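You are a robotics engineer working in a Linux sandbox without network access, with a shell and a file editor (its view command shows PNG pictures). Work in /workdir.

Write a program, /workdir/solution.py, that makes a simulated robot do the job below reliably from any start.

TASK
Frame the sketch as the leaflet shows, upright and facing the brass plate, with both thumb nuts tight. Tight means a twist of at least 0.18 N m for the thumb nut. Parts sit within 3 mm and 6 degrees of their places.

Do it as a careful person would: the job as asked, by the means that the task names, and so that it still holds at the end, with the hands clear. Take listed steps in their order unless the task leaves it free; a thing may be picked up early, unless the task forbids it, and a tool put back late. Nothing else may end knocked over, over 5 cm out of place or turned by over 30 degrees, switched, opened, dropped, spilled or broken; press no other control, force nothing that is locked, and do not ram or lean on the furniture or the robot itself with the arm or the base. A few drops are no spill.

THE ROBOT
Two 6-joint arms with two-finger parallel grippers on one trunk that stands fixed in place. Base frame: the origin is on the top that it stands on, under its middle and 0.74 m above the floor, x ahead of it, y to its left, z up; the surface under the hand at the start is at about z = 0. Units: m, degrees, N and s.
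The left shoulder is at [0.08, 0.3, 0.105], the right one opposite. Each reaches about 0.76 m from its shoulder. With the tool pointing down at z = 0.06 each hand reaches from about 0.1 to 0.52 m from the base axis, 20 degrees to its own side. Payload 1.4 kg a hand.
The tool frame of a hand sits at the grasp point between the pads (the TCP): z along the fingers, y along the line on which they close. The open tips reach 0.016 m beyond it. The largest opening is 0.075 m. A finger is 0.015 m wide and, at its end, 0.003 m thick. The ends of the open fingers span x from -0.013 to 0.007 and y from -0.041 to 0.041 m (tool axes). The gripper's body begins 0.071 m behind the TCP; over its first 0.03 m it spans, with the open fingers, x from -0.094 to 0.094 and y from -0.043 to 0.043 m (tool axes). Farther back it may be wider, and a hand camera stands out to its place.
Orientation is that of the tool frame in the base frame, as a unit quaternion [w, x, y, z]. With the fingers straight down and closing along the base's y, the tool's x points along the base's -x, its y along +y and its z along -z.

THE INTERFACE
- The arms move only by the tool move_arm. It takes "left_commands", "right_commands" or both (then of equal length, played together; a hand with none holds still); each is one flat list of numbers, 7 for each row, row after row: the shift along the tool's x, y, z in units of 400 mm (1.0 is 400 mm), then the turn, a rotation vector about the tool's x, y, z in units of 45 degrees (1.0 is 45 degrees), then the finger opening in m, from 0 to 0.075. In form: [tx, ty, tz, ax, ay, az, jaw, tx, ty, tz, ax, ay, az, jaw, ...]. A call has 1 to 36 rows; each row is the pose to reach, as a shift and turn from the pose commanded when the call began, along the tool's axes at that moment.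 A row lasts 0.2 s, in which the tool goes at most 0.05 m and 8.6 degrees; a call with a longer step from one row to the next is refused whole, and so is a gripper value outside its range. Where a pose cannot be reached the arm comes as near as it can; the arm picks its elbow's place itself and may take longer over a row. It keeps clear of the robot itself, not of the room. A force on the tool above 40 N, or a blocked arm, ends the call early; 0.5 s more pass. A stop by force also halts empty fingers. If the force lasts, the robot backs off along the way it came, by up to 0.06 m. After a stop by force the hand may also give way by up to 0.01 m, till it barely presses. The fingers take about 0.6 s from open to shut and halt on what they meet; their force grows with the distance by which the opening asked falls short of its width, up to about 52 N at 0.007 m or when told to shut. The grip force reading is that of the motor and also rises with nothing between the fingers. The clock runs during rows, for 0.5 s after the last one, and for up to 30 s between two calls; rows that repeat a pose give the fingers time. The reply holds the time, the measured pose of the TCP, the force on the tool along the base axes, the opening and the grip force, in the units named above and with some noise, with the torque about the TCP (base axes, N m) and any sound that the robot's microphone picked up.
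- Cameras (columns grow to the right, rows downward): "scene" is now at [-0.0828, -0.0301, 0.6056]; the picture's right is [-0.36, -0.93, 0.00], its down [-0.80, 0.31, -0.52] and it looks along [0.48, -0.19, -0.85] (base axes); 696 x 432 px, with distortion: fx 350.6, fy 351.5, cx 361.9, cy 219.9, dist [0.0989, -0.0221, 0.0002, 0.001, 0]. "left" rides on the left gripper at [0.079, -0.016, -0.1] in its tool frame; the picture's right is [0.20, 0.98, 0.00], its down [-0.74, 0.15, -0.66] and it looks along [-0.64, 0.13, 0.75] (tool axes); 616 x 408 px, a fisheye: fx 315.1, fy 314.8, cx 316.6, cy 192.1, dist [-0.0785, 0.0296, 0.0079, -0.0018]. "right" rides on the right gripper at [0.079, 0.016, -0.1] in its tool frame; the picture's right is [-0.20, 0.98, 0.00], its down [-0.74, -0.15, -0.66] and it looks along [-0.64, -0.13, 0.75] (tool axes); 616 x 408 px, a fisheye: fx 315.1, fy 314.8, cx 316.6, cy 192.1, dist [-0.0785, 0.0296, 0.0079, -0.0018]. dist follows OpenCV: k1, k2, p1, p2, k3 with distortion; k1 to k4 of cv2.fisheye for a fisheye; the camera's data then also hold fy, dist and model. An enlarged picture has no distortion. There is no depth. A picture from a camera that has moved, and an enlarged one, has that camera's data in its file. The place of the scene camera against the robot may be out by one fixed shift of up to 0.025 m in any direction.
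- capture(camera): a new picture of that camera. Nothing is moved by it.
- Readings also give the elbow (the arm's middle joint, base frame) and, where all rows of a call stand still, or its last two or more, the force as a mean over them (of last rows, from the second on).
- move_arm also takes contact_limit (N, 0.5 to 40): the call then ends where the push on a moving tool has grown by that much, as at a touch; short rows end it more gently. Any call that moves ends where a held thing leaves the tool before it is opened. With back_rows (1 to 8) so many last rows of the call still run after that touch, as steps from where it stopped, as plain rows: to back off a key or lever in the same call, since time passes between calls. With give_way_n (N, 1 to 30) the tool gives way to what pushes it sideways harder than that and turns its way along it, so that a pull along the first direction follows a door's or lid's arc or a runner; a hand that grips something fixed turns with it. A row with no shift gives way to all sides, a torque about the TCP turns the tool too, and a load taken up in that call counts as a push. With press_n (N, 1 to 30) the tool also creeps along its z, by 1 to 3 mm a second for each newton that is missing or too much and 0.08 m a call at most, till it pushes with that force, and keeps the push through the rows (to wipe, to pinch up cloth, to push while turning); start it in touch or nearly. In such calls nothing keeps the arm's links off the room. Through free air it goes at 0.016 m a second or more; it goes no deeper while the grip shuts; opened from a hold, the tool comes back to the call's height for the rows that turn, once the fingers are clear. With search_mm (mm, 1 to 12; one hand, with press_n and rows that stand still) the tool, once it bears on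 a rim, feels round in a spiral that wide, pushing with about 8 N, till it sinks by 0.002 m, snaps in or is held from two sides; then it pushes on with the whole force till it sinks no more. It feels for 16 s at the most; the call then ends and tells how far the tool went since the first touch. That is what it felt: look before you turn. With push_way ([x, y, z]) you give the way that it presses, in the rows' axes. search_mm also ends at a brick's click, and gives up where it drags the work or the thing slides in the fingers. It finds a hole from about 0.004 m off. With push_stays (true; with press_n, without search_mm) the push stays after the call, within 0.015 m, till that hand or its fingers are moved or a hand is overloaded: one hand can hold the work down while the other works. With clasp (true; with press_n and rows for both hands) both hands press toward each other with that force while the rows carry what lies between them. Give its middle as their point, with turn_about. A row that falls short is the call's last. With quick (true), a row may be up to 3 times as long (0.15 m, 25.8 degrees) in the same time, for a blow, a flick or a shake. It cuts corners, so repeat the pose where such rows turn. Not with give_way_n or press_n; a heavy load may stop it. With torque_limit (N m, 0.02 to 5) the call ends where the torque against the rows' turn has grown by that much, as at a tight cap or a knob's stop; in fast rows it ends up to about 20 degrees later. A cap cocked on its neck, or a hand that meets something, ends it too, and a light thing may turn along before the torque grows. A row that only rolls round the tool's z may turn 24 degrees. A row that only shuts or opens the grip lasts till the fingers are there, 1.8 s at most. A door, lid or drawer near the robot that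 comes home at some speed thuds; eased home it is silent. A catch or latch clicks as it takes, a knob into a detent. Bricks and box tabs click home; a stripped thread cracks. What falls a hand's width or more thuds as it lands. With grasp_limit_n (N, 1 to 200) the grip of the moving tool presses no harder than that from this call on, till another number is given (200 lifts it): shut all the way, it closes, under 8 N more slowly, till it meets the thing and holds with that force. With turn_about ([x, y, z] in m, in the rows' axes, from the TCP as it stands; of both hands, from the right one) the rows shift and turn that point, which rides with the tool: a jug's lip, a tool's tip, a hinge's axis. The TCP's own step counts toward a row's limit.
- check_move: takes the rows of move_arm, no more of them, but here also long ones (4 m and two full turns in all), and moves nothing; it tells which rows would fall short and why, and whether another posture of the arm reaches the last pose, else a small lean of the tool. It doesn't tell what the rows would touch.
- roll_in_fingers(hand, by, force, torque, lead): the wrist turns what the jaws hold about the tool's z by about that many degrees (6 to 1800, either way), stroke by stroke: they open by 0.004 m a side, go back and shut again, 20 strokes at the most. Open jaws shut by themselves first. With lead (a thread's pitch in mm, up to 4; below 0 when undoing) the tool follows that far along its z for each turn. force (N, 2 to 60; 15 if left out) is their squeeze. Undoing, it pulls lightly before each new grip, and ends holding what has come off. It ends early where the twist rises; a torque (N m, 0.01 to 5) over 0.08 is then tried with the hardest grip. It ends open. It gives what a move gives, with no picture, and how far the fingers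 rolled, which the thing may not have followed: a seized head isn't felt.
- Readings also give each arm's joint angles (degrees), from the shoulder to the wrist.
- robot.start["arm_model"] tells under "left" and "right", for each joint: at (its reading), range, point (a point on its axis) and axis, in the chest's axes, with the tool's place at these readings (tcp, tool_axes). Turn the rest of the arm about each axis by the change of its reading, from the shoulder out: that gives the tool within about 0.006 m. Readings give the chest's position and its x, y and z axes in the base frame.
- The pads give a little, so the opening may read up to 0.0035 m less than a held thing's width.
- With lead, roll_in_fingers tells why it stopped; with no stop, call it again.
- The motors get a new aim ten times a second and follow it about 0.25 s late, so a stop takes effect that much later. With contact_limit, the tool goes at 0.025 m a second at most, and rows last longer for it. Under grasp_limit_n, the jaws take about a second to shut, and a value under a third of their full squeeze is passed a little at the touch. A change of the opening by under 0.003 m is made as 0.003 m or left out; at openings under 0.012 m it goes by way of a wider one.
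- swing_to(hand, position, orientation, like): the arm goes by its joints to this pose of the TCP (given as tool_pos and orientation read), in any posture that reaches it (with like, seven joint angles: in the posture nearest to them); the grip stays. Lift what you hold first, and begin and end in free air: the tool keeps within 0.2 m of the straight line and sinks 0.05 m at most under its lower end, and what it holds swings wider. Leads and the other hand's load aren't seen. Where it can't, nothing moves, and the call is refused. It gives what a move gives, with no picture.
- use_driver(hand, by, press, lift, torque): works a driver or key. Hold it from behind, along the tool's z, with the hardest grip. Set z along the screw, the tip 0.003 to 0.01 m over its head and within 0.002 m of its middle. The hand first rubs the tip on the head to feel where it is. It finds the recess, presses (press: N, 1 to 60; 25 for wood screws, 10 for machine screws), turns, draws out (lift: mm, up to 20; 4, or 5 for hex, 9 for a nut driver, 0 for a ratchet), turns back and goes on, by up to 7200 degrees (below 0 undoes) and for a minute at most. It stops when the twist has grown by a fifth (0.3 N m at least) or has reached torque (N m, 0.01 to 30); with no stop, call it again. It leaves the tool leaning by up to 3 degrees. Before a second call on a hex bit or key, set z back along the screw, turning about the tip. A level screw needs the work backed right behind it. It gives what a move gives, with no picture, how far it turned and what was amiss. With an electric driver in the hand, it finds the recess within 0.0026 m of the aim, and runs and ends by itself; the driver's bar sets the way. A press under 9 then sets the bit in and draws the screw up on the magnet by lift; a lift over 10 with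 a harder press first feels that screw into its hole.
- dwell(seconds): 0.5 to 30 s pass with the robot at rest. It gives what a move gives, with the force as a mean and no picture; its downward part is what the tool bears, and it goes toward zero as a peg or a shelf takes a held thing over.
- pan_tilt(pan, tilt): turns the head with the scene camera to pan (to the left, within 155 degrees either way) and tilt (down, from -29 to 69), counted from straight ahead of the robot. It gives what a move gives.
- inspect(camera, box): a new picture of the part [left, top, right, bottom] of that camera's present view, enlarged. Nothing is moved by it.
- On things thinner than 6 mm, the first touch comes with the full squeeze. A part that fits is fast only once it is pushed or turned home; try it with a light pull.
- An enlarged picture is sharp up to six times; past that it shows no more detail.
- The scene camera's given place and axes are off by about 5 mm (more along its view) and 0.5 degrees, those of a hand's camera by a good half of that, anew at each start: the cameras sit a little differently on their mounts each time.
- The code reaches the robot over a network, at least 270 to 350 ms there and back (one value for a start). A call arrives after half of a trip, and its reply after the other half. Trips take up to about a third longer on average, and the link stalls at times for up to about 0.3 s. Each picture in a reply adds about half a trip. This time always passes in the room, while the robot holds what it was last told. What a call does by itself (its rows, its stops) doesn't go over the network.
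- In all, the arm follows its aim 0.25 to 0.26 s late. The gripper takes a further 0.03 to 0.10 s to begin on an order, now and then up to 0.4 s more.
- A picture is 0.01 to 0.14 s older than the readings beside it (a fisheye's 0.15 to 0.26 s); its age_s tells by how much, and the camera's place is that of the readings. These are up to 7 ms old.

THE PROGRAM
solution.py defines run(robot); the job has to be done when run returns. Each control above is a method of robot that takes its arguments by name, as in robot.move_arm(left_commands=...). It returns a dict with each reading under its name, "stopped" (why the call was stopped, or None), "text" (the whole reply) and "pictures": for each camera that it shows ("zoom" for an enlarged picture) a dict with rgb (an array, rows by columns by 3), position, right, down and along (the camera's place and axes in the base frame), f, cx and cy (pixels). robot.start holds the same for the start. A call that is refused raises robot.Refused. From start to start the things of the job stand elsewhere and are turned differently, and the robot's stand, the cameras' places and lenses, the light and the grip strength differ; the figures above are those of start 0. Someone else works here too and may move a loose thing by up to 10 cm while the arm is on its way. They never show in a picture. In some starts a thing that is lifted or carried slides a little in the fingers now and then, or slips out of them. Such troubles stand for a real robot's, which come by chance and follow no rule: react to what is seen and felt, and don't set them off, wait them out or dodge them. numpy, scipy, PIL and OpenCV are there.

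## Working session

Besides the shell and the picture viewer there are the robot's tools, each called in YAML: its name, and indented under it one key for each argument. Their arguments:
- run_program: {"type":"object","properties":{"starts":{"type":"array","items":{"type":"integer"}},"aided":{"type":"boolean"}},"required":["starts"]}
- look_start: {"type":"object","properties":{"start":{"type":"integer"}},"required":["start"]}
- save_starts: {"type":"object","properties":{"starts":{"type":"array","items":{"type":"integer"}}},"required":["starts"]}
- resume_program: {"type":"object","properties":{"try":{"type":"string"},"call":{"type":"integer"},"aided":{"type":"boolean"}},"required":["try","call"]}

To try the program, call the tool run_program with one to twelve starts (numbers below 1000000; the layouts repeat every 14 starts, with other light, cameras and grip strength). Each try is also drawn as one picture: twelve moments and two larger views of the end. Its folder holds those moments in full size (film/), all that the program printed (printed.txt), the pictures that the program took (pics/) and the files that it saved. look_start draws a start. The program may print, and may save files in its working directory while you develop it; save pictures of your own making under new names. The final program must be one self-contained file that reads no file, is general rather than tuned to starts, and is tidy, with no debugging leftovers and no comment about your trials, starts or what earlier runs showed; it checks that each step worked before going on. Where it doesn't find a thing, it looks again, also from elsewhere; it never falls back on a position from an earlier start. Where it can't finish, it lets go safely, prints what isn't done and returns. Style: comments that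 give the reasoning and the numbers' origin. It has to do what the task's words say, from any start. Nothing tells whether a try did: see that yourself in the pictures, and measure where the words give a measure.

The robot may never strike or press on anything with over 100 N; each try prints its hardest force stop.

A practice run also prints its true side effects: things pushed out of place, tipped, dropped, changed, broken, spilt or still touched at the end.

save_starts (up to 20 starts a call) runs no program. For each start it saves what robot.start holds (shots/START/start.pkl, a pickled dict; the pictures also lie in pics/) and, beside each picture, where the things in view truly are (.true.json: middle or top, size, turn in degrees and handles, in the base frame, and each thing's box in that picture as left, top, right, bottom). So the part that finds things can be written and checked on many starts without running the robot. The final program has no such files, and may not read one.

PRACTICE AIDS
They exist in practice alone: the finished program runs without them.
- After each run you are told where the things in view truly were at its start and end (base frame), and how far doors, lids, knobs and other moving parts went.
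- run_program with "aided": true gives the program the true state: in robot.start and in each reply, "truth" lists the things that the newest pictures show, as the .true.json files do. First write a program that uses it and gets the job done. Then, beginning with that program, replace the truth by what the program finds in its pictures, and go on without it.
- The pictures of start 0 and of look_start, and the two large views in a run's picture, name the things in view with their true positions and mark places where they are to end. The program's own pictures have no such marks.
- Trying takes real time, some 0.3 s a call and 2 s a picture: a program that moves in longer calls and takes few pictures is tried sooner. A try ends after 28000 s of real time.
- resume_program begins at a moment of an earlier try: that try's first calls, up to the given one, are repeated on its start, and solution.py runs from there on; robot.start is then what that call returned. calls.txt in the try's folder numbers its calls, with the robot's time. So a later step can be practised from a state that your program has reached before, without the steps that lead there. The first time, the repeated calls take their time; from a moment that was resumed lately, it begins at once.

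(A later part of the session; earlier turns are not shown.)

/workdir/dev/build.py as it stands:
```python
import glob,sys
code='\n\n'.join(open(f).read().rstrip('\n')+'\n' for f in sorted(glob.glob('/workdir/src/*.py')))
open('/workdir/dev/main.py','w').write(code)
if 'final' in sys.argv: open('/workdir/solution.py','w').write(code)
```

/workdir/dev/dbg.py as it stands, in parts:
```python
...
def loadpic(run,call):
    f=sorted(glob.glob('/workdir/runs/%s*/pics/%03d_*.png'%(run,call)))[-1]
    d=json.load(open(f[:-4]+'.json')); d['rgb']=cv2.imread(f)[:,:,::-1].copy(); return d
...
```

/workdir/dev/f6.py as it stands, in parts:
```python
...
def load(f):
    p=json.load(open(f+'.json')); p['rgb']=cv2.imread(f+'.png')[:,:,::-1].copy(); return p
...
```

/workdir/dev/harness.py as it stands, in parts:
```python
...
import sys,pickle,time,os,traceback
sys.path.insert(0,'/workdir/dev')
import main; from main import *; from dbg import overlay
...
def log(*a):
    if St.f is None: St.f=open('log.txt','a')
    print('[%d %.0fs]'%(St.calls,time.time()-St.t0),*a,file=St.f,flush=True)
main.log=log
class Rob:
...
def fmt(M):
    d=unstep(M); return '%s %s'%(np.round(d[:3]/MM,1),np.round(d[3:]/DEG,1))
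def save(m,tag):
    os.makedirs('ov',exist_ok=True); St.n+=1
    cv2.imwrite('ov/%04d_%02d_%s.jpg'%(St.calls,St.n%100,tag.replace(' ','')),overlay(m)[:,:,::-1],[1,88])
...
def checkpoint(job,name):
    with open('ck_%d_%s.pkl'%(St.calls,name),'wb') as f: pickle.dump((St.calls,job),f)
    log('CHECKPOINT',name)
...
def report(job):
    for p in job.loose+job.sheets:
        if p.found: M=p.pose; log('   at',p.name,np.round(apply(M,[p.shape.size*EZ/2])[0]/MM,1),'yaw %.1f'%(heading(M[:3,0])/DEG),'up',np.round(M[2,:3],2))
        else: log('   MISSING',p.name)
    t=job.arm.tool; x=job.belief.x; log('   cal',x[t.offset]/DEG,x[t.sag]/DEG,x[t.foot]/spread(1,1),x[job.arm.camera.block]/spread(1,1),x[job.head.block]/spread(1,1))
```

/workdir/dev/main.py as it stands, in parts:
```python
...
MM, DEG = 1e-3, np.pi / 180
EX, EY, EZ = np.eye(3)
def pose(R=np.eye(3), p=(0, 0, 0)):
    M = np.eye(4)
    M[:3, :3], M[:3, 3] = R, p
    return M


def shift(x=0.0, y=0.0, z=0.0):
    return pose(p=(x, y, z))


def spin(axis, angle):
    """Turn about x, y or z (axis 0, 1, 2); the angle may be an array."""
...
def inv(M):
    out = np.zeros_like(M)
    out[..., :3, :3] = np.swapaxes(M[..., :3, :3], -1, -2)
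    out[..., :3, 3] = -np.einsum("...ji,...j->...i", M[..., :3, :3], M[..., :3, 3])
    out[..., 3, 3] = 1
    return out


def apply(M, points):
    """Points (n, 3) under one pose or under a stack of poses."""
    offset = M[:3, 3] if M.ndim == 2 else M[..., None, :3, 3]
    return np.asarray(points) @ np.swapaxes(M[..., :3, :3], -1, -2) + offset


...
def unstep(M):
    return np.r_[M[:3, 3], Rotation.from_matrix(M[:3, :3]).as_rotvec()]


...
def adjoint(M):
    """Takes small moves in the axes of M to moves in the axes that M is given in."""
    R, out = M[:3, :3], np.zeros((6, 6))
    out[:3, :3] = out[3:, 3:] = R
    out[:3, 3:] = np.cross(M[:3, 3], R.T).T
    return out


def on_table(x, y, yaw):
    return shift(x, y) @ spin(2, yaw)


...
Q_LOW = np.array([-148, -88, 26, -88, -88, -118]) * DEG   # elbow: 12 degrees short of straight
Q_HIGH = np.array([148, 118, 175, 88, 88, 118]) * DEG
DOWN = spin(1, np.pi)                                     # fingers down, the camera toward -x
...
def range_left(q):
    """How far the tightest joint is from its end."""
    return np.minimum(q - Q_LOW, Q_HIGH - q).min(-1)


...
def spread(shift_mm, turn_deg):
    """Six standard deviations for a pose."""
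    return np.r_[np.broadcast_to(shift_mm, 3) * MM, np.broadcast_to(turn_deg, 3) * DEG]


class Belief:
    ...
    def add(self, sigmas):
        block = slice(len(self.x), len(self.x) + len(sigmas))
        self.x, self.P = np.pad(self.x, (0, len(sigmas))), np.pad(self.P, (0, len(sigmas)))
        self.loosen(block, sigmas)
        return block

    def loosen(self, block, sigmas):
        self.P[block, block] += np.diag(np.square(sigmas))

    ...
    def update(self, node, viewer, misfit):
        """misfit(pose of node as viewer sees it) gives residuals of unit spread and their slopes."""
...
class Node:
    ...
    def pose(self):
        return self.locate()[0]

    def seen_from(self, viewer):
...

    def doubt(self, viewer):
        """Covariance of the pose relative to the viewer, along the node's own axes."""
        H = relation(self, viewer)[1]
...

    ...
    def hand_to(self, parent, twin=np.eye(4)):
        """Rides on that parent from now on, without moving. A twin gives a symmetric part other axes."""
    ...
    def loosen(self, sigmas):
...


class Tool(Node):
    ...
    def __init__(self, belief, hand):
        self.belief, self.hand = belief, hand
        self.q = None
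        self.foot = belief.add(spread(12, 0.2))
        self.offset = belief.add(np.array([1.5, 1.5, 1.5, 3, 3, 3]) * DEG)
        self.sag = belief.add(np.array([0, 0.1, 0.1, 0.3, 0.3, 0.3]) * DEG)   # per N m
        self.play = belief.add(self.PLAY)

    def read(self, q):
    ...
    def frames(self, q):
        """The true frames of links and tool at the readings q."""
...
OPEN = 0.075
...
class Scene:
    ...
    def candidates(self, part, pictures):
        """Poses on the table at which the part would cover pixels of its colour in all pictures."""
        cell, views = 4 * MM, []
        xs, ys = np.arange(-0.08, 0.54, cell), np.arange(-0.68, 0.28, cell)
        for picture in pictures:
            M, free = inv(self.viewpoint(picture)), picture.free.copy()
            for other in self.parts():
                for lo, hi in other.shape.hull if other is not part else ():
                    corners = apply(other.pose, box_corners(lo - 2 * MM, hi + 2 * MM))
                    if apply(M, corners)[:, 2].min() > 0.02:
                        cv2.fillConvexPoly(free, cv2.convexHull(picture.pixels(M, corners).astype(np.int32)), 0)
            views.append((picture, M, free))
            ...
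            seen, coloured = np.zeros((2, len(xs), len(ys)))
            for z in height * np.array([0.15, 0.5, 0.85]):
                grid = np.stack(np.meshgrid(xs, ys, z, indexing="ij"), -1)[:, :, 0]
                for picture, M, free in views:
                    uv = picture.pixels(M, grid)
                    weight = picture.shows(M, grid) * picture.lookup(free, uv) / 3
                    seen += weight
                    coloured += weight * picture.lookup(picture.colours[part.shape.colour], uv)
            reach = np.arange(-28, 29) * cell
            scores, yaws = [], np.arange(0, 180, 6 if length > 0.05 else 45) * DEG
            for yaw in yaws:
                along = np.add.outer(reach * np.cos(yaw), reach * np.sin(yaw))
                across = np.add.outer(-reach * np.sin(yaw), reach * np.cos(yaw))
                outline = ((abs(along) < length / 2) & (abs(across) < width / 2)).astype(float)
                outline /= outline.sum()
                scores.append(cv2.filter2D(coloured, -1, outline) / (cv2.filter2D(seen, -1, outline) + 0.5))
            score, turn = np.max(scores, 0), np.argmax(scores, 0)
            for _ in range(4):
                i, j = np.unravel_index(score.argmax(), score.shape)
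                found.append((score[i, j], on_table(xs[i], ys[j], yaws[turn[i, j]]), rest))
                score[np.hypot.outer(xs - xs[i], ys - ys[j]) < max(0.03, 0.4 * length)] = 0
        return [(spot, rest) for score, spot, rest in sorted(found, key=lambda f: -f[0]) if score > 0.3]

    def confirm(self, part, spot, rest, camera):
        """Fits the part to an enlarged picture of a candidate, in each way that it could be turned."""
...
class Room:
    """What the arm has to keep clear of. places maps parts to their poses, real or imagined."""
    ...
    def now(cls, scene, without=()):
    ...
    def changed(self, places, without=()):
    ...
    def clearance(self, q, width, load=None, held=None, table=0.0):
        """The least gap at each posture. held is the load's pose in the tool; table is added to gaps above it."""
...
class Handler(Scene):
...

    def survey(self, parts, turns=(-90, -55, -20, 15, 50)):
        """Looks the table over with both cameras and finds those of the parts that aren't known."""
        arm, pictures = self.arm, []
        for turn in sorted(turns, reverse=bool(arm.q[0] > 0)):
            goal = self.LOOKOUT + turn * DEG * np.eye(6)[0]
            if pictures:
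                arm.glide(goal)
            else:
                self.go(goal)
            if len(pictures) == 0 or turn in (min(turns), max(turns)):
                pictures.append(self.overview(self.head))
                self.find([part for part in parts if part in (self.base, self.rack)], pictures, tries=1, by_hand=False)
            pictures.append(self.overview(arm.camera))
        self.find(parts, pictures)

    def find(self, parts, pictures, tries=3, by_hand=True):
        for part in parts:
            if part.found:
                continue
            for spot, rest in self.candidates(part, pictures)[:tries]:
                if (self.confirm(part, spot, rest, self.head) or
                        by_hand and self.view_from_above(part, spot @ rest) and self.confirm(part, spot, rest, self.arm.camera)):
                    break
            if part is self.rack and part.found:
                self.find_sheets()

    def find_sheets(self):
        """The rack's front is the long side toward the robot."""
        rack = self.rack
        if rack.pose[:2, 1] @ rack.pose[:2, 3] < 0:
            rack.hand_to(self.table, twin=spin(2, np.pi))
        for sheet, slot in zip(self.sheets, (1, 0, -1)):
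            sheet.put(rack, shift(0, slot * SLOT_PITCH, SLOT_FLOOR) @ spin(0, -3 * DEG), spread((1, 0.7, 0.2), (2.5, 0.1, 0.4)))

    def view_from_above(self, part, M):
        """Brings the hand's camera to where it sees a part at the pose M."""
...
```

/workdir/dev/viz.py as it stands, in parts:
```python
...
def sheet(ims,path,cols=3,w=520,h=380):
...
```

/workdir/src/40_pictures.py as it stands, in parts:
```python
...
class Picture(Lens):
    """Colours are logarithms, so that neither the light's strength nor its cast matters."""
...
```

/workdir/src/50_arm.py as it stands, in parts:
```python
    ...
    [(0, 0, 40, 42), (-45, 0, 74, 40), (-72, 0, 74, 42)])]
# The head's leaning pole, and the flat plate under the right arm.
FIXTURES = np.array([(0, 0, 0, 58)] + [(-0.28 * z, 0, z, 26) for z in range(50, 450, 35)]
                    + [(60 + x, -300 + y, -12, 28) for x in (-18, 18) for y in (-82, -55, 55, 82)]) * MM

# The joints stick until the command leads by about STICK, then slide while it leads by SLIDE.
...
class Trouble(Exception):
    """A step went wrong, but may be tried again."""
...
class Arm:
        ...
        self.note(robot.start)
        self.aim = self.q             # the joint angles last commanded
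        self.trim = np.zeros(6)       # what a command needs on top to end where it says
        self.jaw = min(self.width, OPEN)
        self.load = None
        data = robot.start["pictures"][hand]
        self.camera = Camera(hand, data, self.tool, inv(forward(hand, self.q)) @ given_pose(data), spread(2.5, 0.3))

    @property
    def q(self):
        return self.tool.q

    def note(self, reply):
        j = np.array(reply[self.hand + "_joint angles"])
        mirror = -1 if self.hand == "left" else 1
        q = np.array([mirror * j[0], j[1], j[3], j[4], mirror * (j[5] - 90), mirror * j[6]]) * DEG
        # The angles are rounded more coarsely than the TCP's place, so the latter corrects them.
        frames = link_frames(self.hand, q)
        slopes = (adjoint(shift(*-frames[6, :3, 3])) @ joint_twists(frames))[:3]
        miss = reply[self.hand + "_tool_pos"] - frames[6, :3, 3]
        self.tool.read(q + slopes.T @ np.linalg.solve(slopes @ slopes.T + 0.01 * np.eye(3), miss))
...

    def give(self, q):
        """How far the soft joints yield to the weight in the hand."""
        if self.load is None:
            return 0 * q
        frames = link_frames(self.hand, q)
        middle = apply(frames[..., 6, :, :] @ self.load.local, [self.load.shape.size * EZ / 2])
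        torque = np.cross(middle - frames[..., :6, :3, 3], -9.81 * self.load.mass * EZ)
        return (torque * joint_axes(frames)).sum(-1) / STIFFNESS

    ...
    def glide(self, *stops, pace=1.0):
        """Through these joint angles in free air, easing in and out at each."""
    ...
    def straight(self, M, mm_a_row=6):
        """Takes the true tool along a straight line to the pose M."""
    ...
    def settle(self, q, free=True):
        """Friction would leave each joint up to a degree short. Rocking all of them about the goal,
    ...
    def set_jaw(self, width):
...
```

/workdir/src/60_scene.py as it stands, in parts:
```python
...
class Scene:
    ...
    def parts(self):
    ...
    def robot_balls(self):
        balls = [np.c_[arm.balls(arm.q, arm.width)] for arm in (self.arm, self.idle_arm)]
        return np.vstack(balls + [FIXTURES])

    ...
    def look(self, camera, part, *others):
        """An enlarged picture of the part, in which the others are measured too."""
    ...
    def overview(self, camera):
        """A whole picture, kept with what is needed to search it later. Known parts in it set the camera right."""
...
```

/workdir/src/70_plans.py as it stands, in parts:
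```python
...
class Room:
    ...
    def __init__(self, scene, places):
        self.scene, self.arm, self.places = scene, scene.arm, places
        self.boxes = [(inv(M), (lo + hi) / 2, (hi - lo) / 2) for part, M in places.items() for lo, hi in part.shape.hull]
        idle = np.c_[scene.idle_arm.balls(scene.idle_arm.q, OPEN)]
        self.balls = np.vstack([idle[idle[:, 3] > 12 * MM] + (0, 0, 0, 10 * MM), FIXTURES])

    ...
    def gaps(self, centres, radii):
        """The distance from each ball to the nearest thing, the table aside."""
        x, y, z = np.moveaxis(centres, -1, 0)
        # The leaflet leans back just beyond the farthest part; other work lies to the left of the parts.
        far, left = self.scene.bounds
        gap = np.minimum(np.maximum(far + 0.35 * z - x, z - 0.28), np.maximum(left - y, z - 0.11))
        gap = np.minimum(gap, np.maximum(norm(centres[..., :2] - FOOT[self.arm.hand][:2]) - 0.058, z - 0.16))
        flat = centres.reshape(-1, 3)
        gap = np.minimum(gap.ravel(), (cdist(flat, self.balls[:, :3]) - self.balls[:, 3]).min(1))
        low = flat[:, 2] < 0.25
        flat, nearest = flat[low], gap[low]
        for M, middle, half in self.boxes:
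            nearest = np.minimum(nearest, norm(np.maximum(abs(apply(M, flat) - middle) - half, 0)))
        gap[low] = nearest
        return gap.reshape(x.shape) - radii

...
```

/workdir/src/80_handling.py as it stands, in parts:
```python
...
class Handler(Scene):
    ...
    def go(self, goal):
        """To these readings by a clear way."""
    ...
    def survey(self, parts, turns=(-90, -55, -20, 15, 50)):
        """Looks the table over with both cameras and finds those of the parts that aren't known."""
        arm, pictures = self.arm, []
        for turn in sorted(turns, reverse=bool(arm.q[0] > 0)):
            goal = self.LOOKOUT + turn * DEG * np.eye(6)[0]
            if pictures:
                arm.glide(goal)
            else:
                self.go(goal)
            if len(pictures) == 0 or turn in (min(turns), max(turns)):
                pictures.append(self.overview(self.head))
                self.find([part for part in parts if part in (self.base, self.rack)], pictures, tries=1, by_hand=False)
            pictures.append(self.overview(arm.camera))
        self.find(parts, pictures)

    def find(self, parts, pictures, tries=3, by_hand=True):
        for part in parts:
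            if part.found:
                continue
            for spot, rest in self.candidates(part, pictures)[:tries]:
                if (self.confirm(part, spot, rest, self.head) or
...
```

View /tmp/a.png

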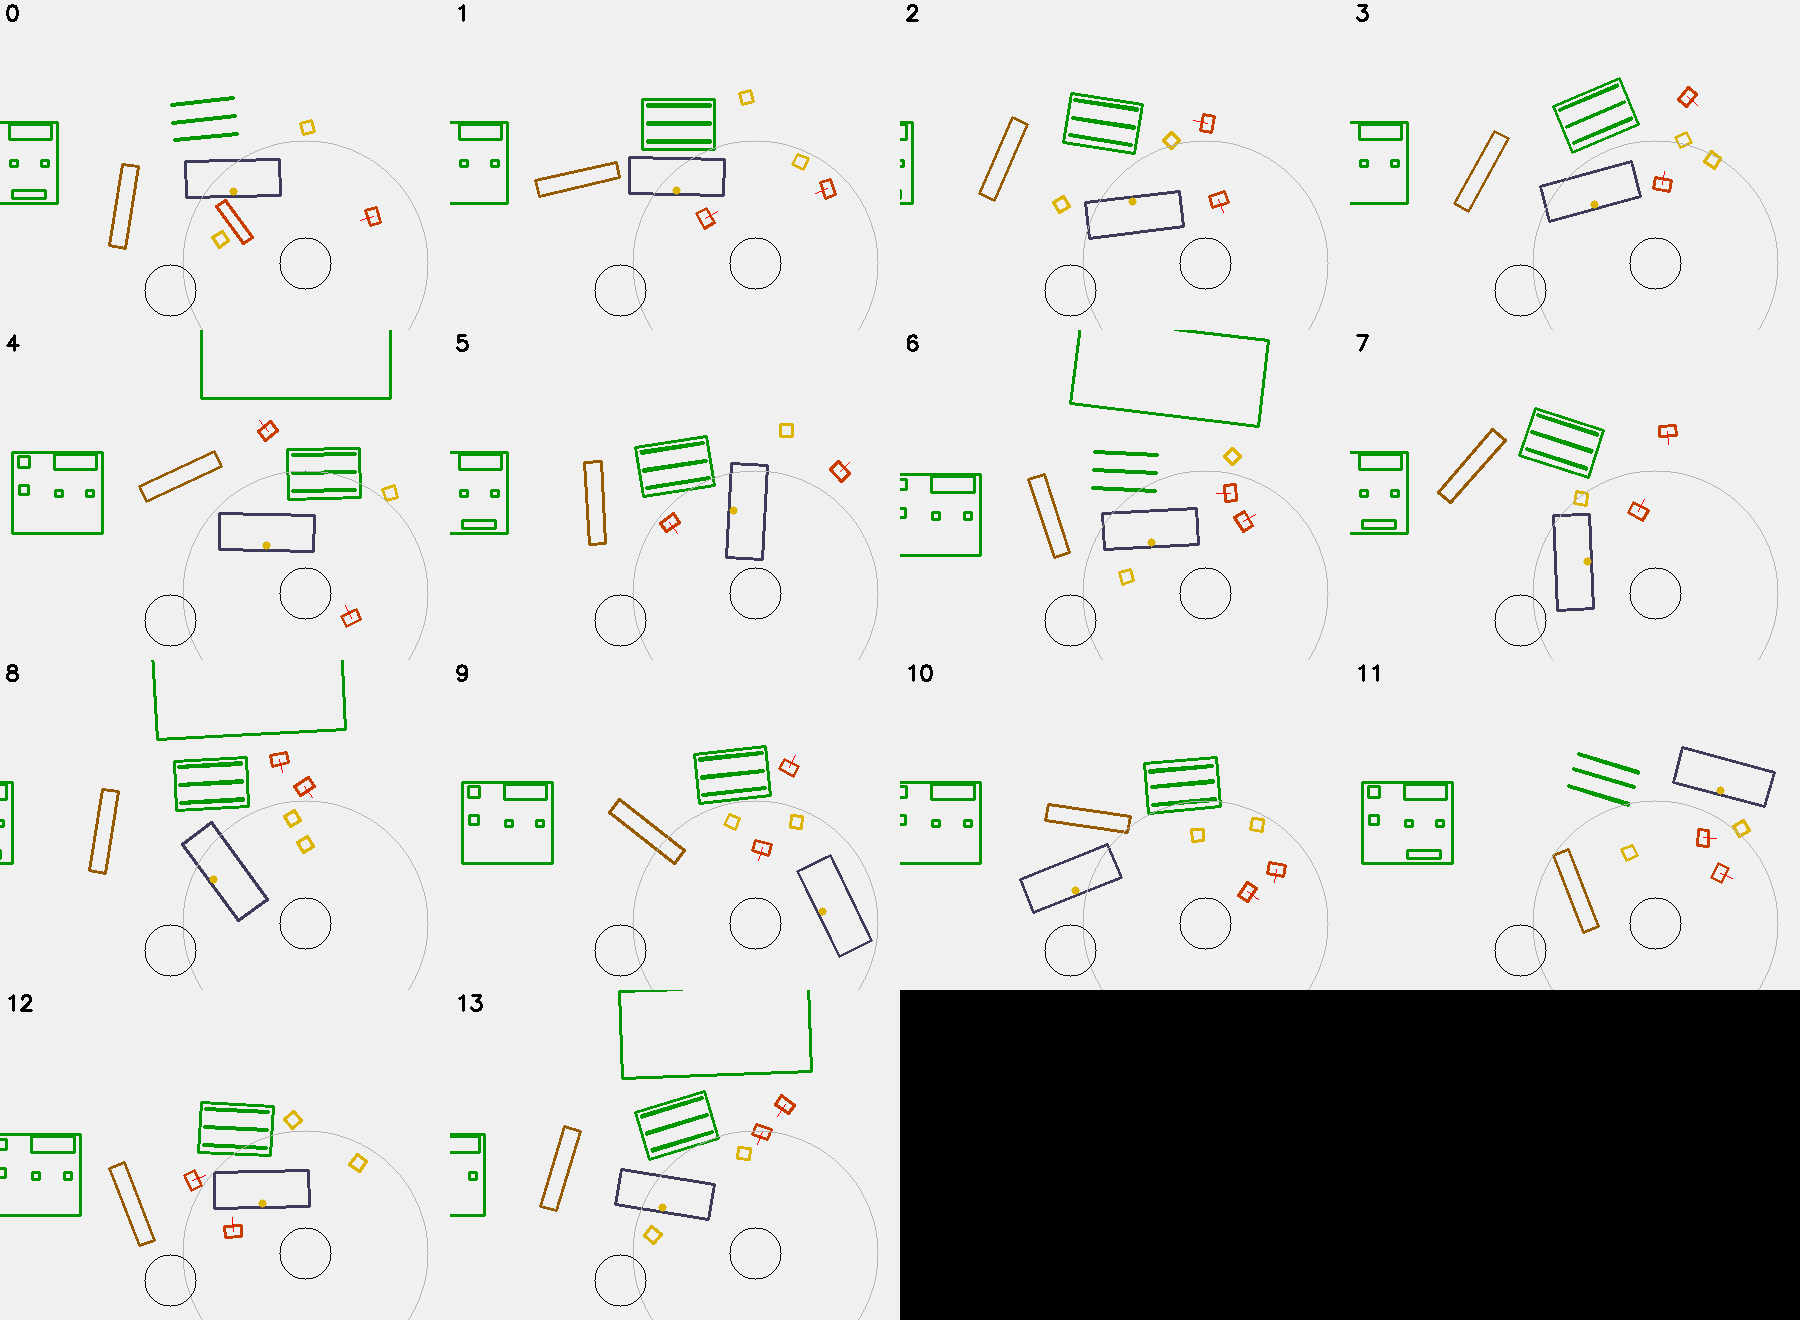

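```bash
cd /workdir; python - <<'E'
import re
def sub(f,a,b,n=1):
    s=open(f).read(); assert a in s,(f,a); open(f,'w').write(s.replace(a,b,n))
sub('src/50_arm.py','''# The head's leaning pole, and the flat plate under the right arm.
FIXTURES = np.array([(0, 0, 0, 58)] + [(-0.28 * z, 0, z, 26) for z in range(50, 450, 35)]
                    + [(60 + x, -300 + y, -12, 28) for x in (-18, 18) for y in (-82, -55, 55, 82)]) * MM
''','''POLE = np.array([(0, 0, 0, 62)] + [(-0.28 * z, 0, z, 30) for z in range(50, 450, 35)]) * MM   # it carries the head
PLATE = np.array([(x, y, -117, 28) for x in (-18, 18) for y in (-82, -55, 55, 82)]) * MM      # under an arm's foot
''')
sub('src/50_arm.py','''    def give(self, q):''','''    @property
    def foot(self):
        return self.tool.frames(self.q)[0, :3, 3]

    def give(self, q):''')
sub('src/60_scene.py','''        return np.vstack(balls + [FIXTURES])''','''        return np.vstack(balls + [POLE])''')
sub('src/70_plans.py','''(0, 0, 0, 10 * MM), FIXTURES])''','''(0, 0, 0, 10 * MM), POLE, PLATE + np.r_[self.foot, 0]])''')
sub('src/70_plans.py','''self.scene, self.arm, self.places = scene, scene.arm, places''','''self.scene, self.arm, self.places, self.foot = scene, scene.arm, places, scene.arm.foot''')
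sub('src/70_plans.py','''FOOT[self.arm.hand][:2]''','''self.foot[:2]''')
sub('src/80_handling.py','''        self.find(parts, pictures)

''','''        self.find(parts, pictures)

    def set_bounds(self):
        corners = np.vstack([part.corners() for part in self.parts()])
        self.bounds = np.array([corners[:, 0].max() + 0.015, max(0.12, corners[:, 1].max() + 0.03)])

''')
E
cat >> src/80_handling.py <<'E'

    # -- taking and moving

    def tool_for(self, M):
        """The tool's pose that gives the held part the pose M."""
        return M @ self.arm.tool.seen_from(self.arm.load)

    def readings_for(self, M):
        q = self.arm.tool.readings_for(M)
        if range_left(q) < -1 * DEG:
            raise Trouble("a pose is out of reach")
        return np.clip(q, Q_LOW, Q_HIGH)

    def take(self, part, carry):
        """Grips the part and lifts it."""
        arm, tool, grip = self.arm, self.arm.tool, carry.grip
        part.hand_to(part.parent, carry.twin)
        arm.jaw = grip.opening
        self.go(self.readings_for(shift(z=part.lift) @ part.pose @ grip.pose))
        if self.look(arm.camera, part) is False:
            raise Trouble(f"the {part.name} isn't where it was")
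        arm.settle(self.readings_for(shift(z=part.lift) @ part.pose @ grip.pose))
        log("hover", fmt(inv(shift(z=part.lift) @ part.pose @ grip.pose) @ tool.pose), arm.trim / DEG)
        arm.straight(part.pose @ grip.pose)
        log("down", fmt(inv(part.pose @ grip.pose) @ tool.pose))
        if self.look(arm.camera, part) is False:
            raise Trouble(f"the {part.name} isn't where it was")
        part.hand_to(tool)
        arm.set_jaw(0)
        log("width", arm.width, arm.reply["right_grasp_force"])
        if not -4.5 * MM < arm.width - grip.width < 3 * MM:
            raise Trouble(f"the fingers missed the {part.name}")
        arm.load = part
        self.squeeze(part, grip)
        arm.straight(shift(z=part.lift) @ tool.pose)
        self.look(arm.camera, part)

    def squeeze(self, part, grip):
        """The pads centre the part and turn it flat against them."""
        slopes = (adjoint(inv(grip.pose)) / spread(0.3, 0.5)[:, None])[[1, 3, 5]]
        part.loosen(spread(2, 2.5))
        self.belief.update(part, self.arm.tool, lambda M: (slopes @ unstep(grip.pose @ M), slopes))

    def align(self, target, goal, *others):
        """Brings the held part to the pose goal, given in the target's axes."""
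        arm, part = self.arm, self.arm.load
        for i in range(4):
            arm.settle(self.readings_for(self.tool_for(target.pose @ goal)))
            log("settled", fmt(inv(goal) @ part.seen_from(target)), (arm.q - arm.wanted) / DEG)
            self.look(self.head, target)
            self.look(self.head, part, *others)
            self.look(arm.camera, part, target, *others)
            log("seen", fmt(inv(goal) @ part.seen_from(target)), np.sqrt(np.diag(part.doubt(target))) / spread(1, 1))
            miss = unstep(inv(goal) @ part.seen_from(target))
            if (abs(miss) < spread((0.6, 0.6, 1.5), 0.6)).all():
                return
E
sed -i 's/^main.log=log/main.log=log/; s/^def save(m,tag):/main.fmt=fmt\ndef save(m,tag):/' dev/harness.py
python dev/build.py
cat > solution.py <<'E'
import sys; sys.path.insert(0,'/workdir/dev')
from harness import *
def run(robot):
    j=Handler(Rob(robot)); arm=j.arm
    j.overview(j.head)
    arm.glide(arm.q-np.array([0,30,0,0,0,0])*DEG)
    j.survey(j.loose); j.set_bounds()
    report(j); checkpoint(j,'survey')
E
grep -n "cal" runs/013_start*/log.txt | cut -c1-260
```

```text
runs/013_start0/log.txt:29:[24 25s]    cal [ 0.46  0.39 -0.57 -2.46 -3.03  1.78] [ 0.    0.01 -0.02 -0.07 -0.02 -0.01] [-12.31  -8.66  -3.07  -0.2   -0.54  -0.  ] [-0.23 -1.23 -0.35  0.08 -0.03 -0.01] [ -0.42  -8.03 -15.98   0.1   -0.02   0.16]
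runs/013_start13/log.txt:28:[25 31s]    cal [ 0.15 -0.13  0.21  0.53  1.84 -2.43] [ 0.    0.01  0.01 -0.02  0.01  0.  ] [ 3.22 -2.18 -2.96 -0.01 -0.64  0.02] [-0.41  0.01  0.05 -0.04 -0.   -0.02] [ -1.63  -7.34 -10.24   0.18   0.2   -0.28]
runs/013_start5/log.txt:25:[21 29s]    cal [-0.03 -0.18 -0.41 -0.15 -1.03  1.46] [ 0.    0.01 -0.02 -0.01 -0.03  0.  ] [-27.89  -6.87   0.32  -0.13  -0.44  -0.07] [ 1.4   0.03  0.82  0.11  0.   -0.03] [  6.2   -5.38 -22.42   0.1   -0.02  -0.18]
runs/013_start9/log.txt:24:[23 31s]    cal [-0.53  0.58  0.21 -0.77 -1.47  0.29] [ 0.   -0.21 -0.01  0.02 -0.01  0.  ] [-19.18  -5.83  -2.57   0.02  -0.29  -0.04] [-1.97  0.38  0.14 -0.24 -0.12 -0.01] [  5.3   -7.8  -18.43  -0.26   0.37   0.07]
```

run_program:
  starts: [8]
  aided: true

```text
start 8: the program ran to its end; ended at 64 s after 33 calls; force stops 0; side effects: none; picture: runs/014_start8/film.png
truly, at the start (base frame, m): frame base middle [0.174, -0.122, 0.073], turned -144.0 degrees; frame side middle [0.363, -0.299, 0.051], turned 34.0 degrees; frame side middle [0.424, -0.243, 0.051], turned 13.0 degrees; ball and cone sketch middle [0.411, -0.089, 0.053], turned -87.0 degrees; window mount middle [0.371, -0.091, 0.053], turned -87.0 degrees; acrylic pane middle [0.331, -0.094, 0.053], turned -87.0 degrees; top rail middle [0.264, 0.147, 0.007], turned -9.0 degrees; thumb nut middle [0.235, -0.301, 0.009], turned -58.0 degrees; thumb nut middle [0.292, -0.272, 0.009], turned 122.0 degrees; manikin chest middle [0.351, 0.41, 0.05], turned -90.0 degrees; manikin forearm middle [0.281, 0.377, 0.052], turned -90.0 degrees; manikin forearm middle [0.281, 0.447, 0.052], turned -90.0 degrees; framing leaflet middle [0.575, -0.176, 0.133], turned -87.0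 degrees; peg board middle [0.283, 0.45, 0.021], turned -90.0 degrees; sheet rack middle [0.369, -0.092, 0.012], turned -87.0 degrees; manikin upper arm middle [0.213, 0.413, 0.033], turned -90.0 degrees
truly, at the end (base frame, m): frame base middle [0.174, -0.122, 0.073], turned -144.0 degrees; frame side middle [0.363, -0.299, 0.051], turned 34.0 degrees; frame side middle [0.424, -0.243, 0.051], turned 13.0 degrees; ball and cone sketch middle [0.411, -0.089, 0.053], turned -87.0 degrees; window mount middle [0.371, -0.091, 0.053], turned -87.0 degrees; acrylic pane middle [0.331, -0.094, 0.053], turned -87.0 degrees; top rail middle [0.264, 0.147, 0.007], turned -9.0 degrees; thumb nut middle [0.235, -0.301, 0.009], turned -58.0 degrees; thumb nut middle [0.292, -0.272, 0.009], turned 122.0 degrees; manikin chest middle [0.351, 0.41, 0.05], turned -90.0 degrees; manikin forearm middle [0.281, 0.377, 0.052], turned -90.0 degrees; manikin forearm middle [0.281, 0.447, 0.052], turned -90.0 degrees; peg board middle [0.283, 0.45, 0.021], turned -90.0 degrees; manikin upper arm middle [0.213, 0.413, 0.033], turned -90.0 degrees; manikin thigh middle [0.351, 0.525, 0.05], turned -90.0 degrees; sheet rack middle [0.369, -0.092, 0.012], turned -87.0 degrees
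```

```bash
cd /workdir; dev/l | cut -c1-220
```

```text
[5 4s]   confirm scene base True [ 172. -112.    0.] [ 0.  0. 36.] rest [0. 0. 1.] e1117/q0.90/s0/c0.94 e943/q0.83/s1/c0.85
[6 4s]   confirm scene rack False [ -80. -680.    0.] [0. 0. 0.] rest [0. 0. 1.] e-620/q0.19/s7/c0.92
[7 5s]    see right base True n313 q0.83 s6 c0.92 [19.   8.4 -3. ] [-2.8 -3.1 -4.1]
[9 7s]    see right base True n388 q0.76 s10 c0.91 [ 6.1  2.6 -3.1] [ 0.9 -0.1  0. ]
[11 8s]    see right base True n392 q0.81 s13 c0.39 [-0.4  1.6 -2.3] [ 0.2 -0.4 -0.2]
[13 10s]    see right base True n377 q0.79 s9 c0.63 [ 0.4  0.4 -2. ] [ 0.3 -0.4 -0. ]
[15 11s]    see scene base True n239 q0.87 s0 c0.93 [ 0.  0. -0.] [-0. -0. -0.]
[16 12s]   confirm scene rack False [ -72. -680.    0.] [0. 0. 0.] rest [0. 0. 1.] e-541/q0.22/s14/c0.94
[17 12s]    see right base True n312 q0.82 s1 c0.93 [-0.1  0.2 -0.6] [ 0.1 -0.1 -0. ]
[18 13s]   confirm scene rack False [ -72. -680.    0.] [0. 0. 0.] rest [0. 0. 1.] e-581/q0.20/s14/c0.94
[20 15s]   confirm right rack False [ -72. -680.    0.] [0. 0. 0.] rest [0. 0. 1.] e-1014/q0.10/s11/c0.00
[21 16s]   confirm scene rack False [ 488. -292.    0.] [  0.   0. 162.] rest [0. 0. 1.] e-174/q0.32/s7/c0.67
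[24 18s]   confirm right rack False [ 488. -292.    0.] [  0.   0. 162.] rest [0. 0. 1.] e-1068/q0.14/s9/c0.42
[25 19s]   confirm scene rack False [260. 156.   0.] [  0.   0. 144.] rest [0. 0. 1.] e-760/q0.15/s1/c0.43
[27 20s]   confirm right rack False [260. 156.   0.] [  0.   0. 144.] rest [0. 0. 1.] e-112/q0.31/s41/c0.83
[28 21s]   confirm scene top rail True [264. 156.   0.] [  0.   0. 174.] rest [0. 0. 1.] e504/q0.92/s1/c0.98
[28 22s]   confirm scene side None [ 360. -288.    0.] [0. 0. 0.] rest [0. 0. 1.] 
[30 27s]   confirm right side True [ 360. -288.    0.] [0. 0. 0.] rest [0. 0. 1.] e877/q0.88/s5/c1.00 e674/q0.76/s8/c1.00 e404/q0.61/s3/c1.00 e323/q0.57/s2/c1.00
[31 32s]   confirm scene side True [ 424. -232.    0.] [0. 0. 0.] rest [0. 0. 1.] e663/q0.75/s16/c1.00 e652/q0.74/s7/c1.00 e636/q0.73/s8/c1.00 e298/q0.56/s4/c1.00
[32 33s]   confirm scene thumb nut True [ 292. -264.    0.] [ 0.  0. 45.] rest [0. 0. 1.] e108/q0.86/s1/c0.99
[33 34s]   confirm scene thumb nut True [ 236. -292.    0.] [ 0.  0. 45.] rest [0. 0. 1.] e109/q0.81/s0/c0.98
[33 34s]    at base [ 173.2 -113.5    8.9] yaw -144.1 up [ 0. -0.  1.]
[33 34s]    MISSING rack
[33 34s]    at top rail [261.5 157.    7. ] yaw 171.6 up [0. 0. 1.]
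[33 34s]    at side [ 366.7 -292.8   51. ] yaw 33.9 up [ 0. -0.  1.]
[33 34s]    at side [ 421.7 -232.5   51. ] yaw 14.4 up [ 0. -0.  1.]
[33 34s]    at thumb nut [ 290.3 -262.4    9. ] yaw 39.5 up [-0.  0.  1.]
[33 34s]    at thumb nut [ 234.3 -291.     9. ] yaw 45.9 up [-0.  0.  1.]
[33 34s]    MISSING sketch
[33 34s]    MISSING mount
[33 34s]    MISSING pane
[33 34s]    cal [ 1.42  0.9  -1.03  0.11  1.18 -3.05] [ 0.    0.02 -0.05  0.05 -0.    0.  ] [-1.03 11.91 -1.3  -0.1  -0.98  0.04] [ 0.78 -0.98  0.17  0.01  0.   -0.08] [ 0.47 -7.87 -4.19 -0.22  0.13  0.1 ]
[33 34s] CHECKPOINT survey
```

```bash
cd /workdir; ls runs/014_start8/pics | grep png | tr '\n' ' '; cat > dev/t5.py <<'E'
import sys; sys.path.insert(0,'/workdir/dev')
from harness import *; from dbg import *
_,j=pickle.load(open('/workdir/runs/014_start8/ck_33_survey.pkl','rb'))
ims=[]
for c,cam in((15,j.head),(11,j.arm.camera),(13,j.arm.camera)):
    d=loadpic('014',c); p=Picture(d,cam); C=p.colours
    ims+=[d['rgb'],(np.dstack([C['wood'],C['brass'],C['slate']])*255).astype(np.uint8)]
sheet(ims,'/tmp/a.png',2,696,432)
E
python dev/t5.py
```

```text
000_left.png 000_right.png 000_scene.png 001_scene.png 005_scene.png 006_zoom.png 007_zoom.png 008_right.png 011_right.png 013_right.png 016_right.png 018_scene.png 019_zoom.png 020_right.png 021_zoom.png 024_zoom.png 025_zoom.png 029_zoom.png 030_zoom.png 033_zoom.png 034_zoom.png 037_zoom.png 038_zoom.png 039_zoom.png 041_zoom.png Traceback (most recent call last):
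  File "/workdir/dev/t5.py", line 6, in <module>
    d=loadpic('014',c); p=Picture(d,cam); C=p.colours
  File "/workdir/dev/dbg.py", line 11, in loadpic
    f=sorted(glob.glob('/workdir/runs/%s*/pics/%03d_*.png'%(run,call)))[-1]
      ~~~~~~~~~~~~~~~~~~~~~~~~~~~~~~~~~~~~~~~~~~~~~~~~~~~~~~~~~~~~~~~~~^^^^
IndexError: list index out of range
```

View /tmp/a.png

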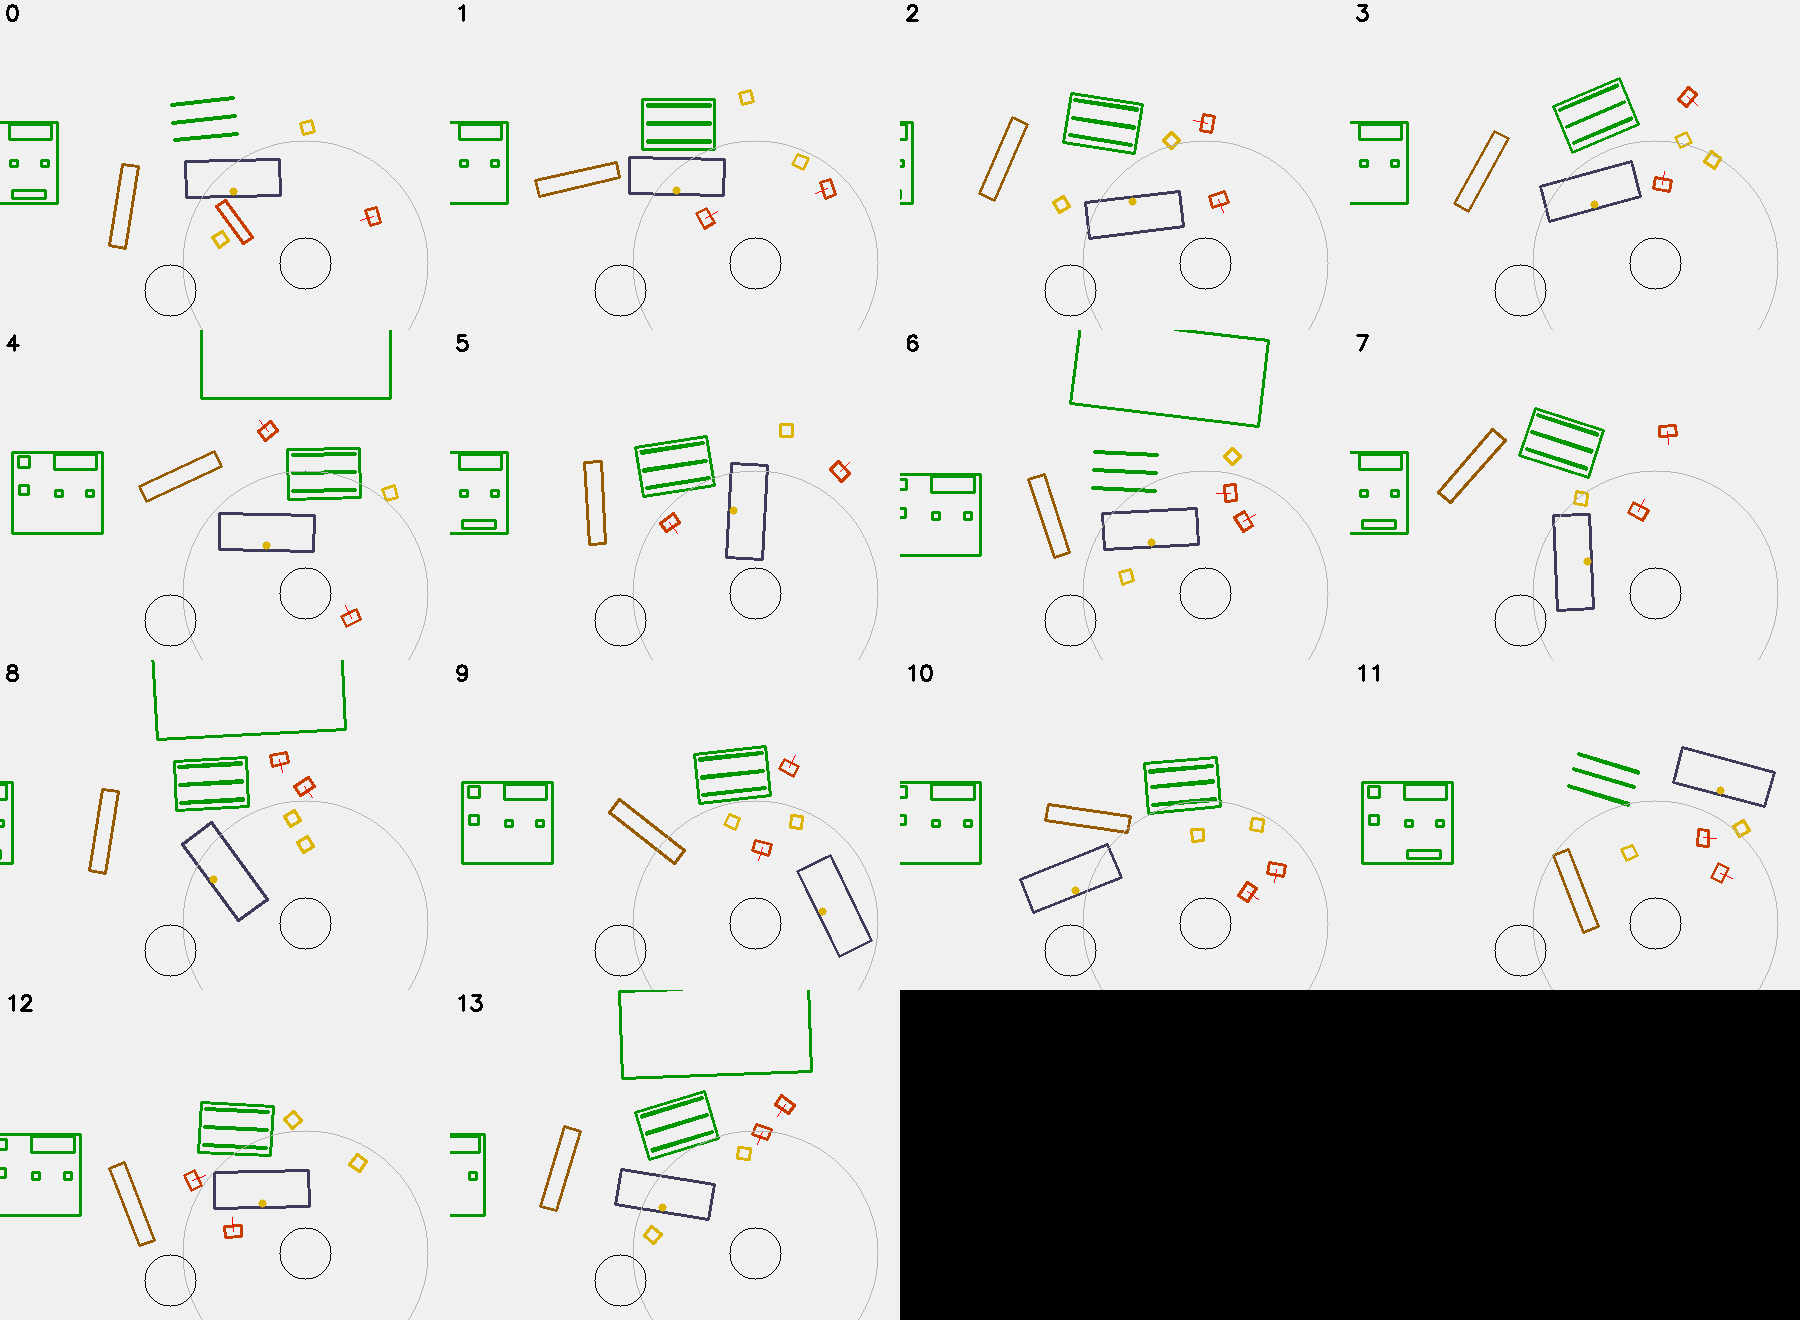

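```bash
cd /workdir; sed -i 's/(15,j.head),(11,j.arm.camera),(13,j.arm.camera)/(18,j.head),(13,j.arm.camera),(16,j.arm.camera)/; s/2,696,432/2,580,370/' dev/t5.py; python dev/t5.py && echo ok
```

```text
ok
```

View /tmp/a.png

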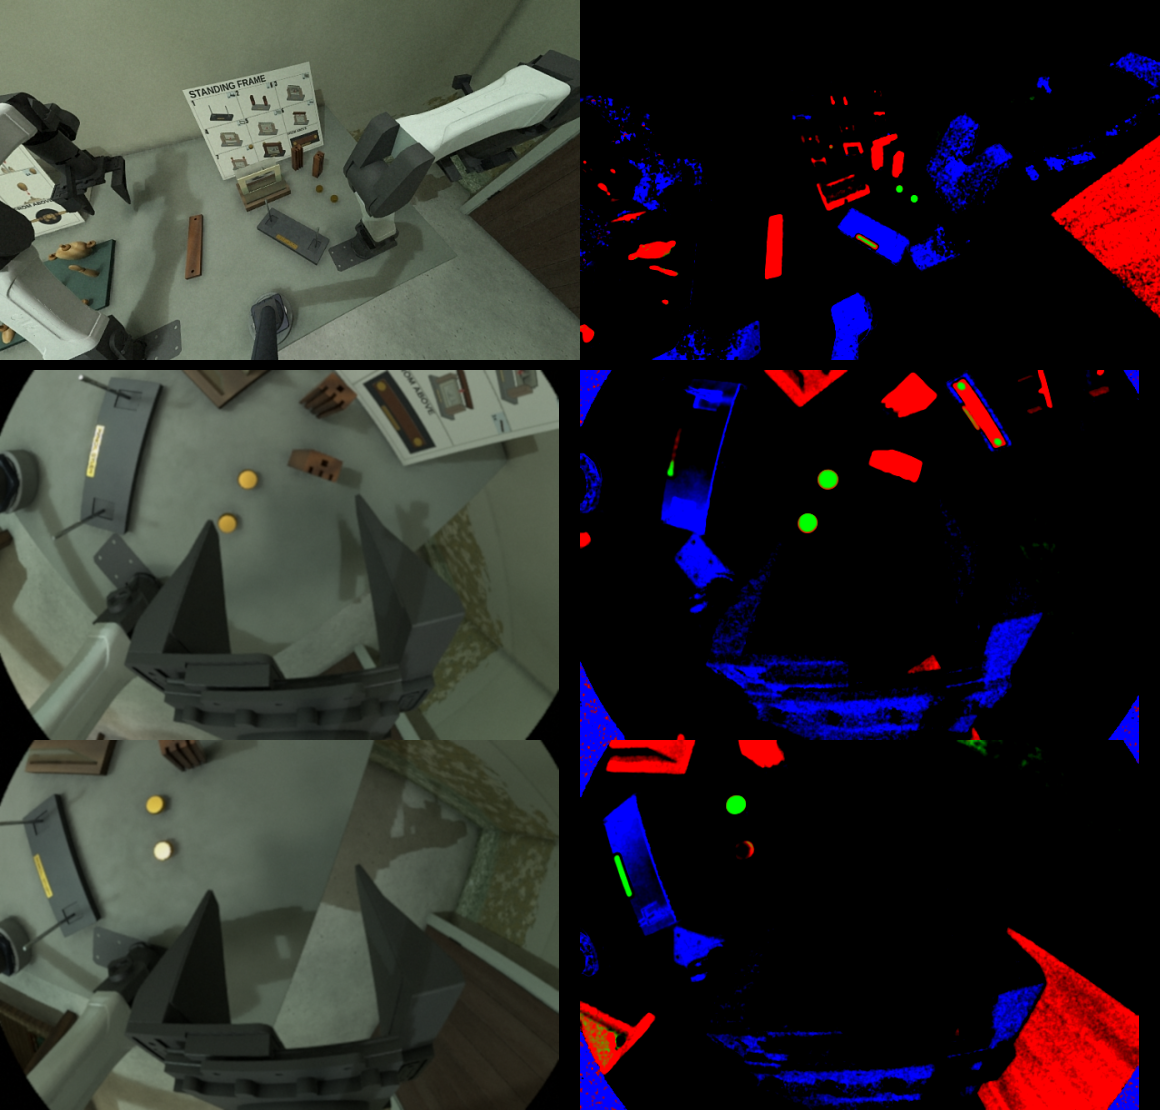

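```bash
cd /workdir; cat > dev/ed.py <<'E'
def sub(f,a,b,n=1):
    f='/workdir/src/'+f if '/' not in f else f
    import glob; f=glob.glob(f+'*')[0]
    s=open(f).read(); assert s.count(a)>=1,(f,a); assert s.count(a)==n or n==0,('count',s.count(a),a); open(f,'w').write(s.replace(a,b))
def cut(f,a,b,new):
    """replace from start of a up to (not incl.) b; b=None -> end"""
    import glob; f=glob.glob('/workdir/src/'+f+'*')[0]
    s=open(f).read(); i=s.index(a); k=len(s) if b is None else s.index(b,i+1); open(f,'w').write(s[:i]+new+s[k:])
E
python - <<'E'
import sys; sys.path.insert(0,'dev')
from ed import *
sub('60','''np.arange(-0.08, 0.54, cell), np.arange(-0.68, 0.28, cell)''','''np.arange(-0.1, 0.56, cell), np.arange(-0.66, 0.3, cell)''')
cut('60','''            reach = np.arange(-28, 29) * cell''','''            score, turn = np.max''','''            reach = np.arange(-34, 35) * cell
            scores, yaws = [], np.arange(0, 180, 6 if length > 0.05 else 45) * DEG

            def share(area):
                area = area / area.sum()
                return cv2.filter2D(coloured, -1, area) / (cv2.filter2D(seen, -1, area) + 0.5)

            for yaw in yaws:
                along = np.add.outer(reach * np.cos(yaw), reach * np.sin(yaw))
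                across = np.add.outer(-reach * np.sin(yaw), reach * np.cos(yaw))
                outside = np.maximum(abs(along) - length / 2, abs(across) - width / 2)
                # Only the rim counts, since sheets may hide the middle; a floor or a door goes on beyond it.
                scores.append(share(abs(outside + 0.007) < 0.007) - 0.6 * share(abs(outside - 0.014) < 0.008))
''')
sub('60','if score > 0.3]','if score > 0.15]')
sub('30','spread(12, 0.2))','spread(12, (0.5, 0.5, 0.2)))')
cut('80','''    def survey(''','''    def set_bounds''','''    def survey(self, parts, turns=(-90, -55, -20, 15, 50)):
        """Looks the table over with both cameras and finds those of the parts that aren't known."""
        arm, pictures = self.arm, []
        for turn in sorted(turns, reverse=bool(arm.q[0] > 0)):
            goal = self.LOOKOUT + turn * DEG * np.eye(6)[0]
            if pictures:
                arm.glide(goal)
            else:
                self.go(goal)
            if turn in (min(turns), max(turns)):
                pictures.append(self.overview(self.head))
                self.find([part for part in parts if part in (self.base, self.rail)], pictures, self.head, 1)
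            pictures.append(self.overview(arm.camera))
        # Each part that is found takes its colour out of the search for the others.
        for camera, tries in ((self.head, 1), (self.head, 3), (arm.camera, 2), (arm.camera, 4)):
            self.find(parts, pictures, camera, tries)

''')
cut('80','''    def find(self''','''    def find_sheets''','''    def find(self, parts, pictures, camera, tries):
        for part in parts:
            for spot, rest in [] if part.found else self.candidates(part, pictures)[:tries]:
                if (camera is self.head or self.view_from_above(part, spot @ rest)) and self.confirm(part, spot, rest, camera):
                    if part is self.rack:
                        self.find_sheets()
                    break

''')
E
python dev/build.py
cat > dev/t6.py <<'E'
import sys; sys.path.insert(0,'/workdir/dev')
from harness import *
_,j=pickle.load(open('/workdir/runs/013_start0/ck_24_survey.pkl','rb'))
arm=j.arm; part=j.sides[1]; M=on_table(.163,-.452,0)
middle = apply(M, [part.shape.size * EZ / 2])[0]
for dist in (-0.14,-.1,-.07):
  sight = shift(0, 0, dist)
  P=[(t,l,s) for t in np.arange(0, 360, 15) for l in [-45,-30, -15, 0, 15,30] for s in [-40,-25, 0, 25,40]]
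  views = np.array([pose(p=middle) @ spin(2, t*DEG) @ spin(1, l*DEG) @ spin(0, s*DEG) @ DOWN @ sight for t,l,s in P])
  q = arm.tool.readings_for(views); ok=np.nonzero(range_left(q)>3*DEG)[0]
  room = Room.now(j).changed({part: M}); c=room.clearance(q[ok],OPEN)
  print(dist,len(ok),np.sort(c)[-5:],[P[i] for i in ok[np.argsort(c)[-3:]]])
E
python dev/t6.py
```

```text
-0.14 9 [0.01 0.01 0.02 0.02 0.02] [(np.int64(255), -15, 25), (np.int64(0), -15, -25), (np.int64(330), -30, 0)]
-0.1 106 [0.04 0.04 0.04 0.04 0.04] [(np.int64(345), 0, -25), (np.int64(285), 0, 25), (np.int64(330), 0, -25)]
-0.07 231 [0.03 0.03 0.03 0.03 0.03] [(np.int64(270), -30, 0), (np.int64(210), 30, 0), (np.int64(255), -45, 0)]
```

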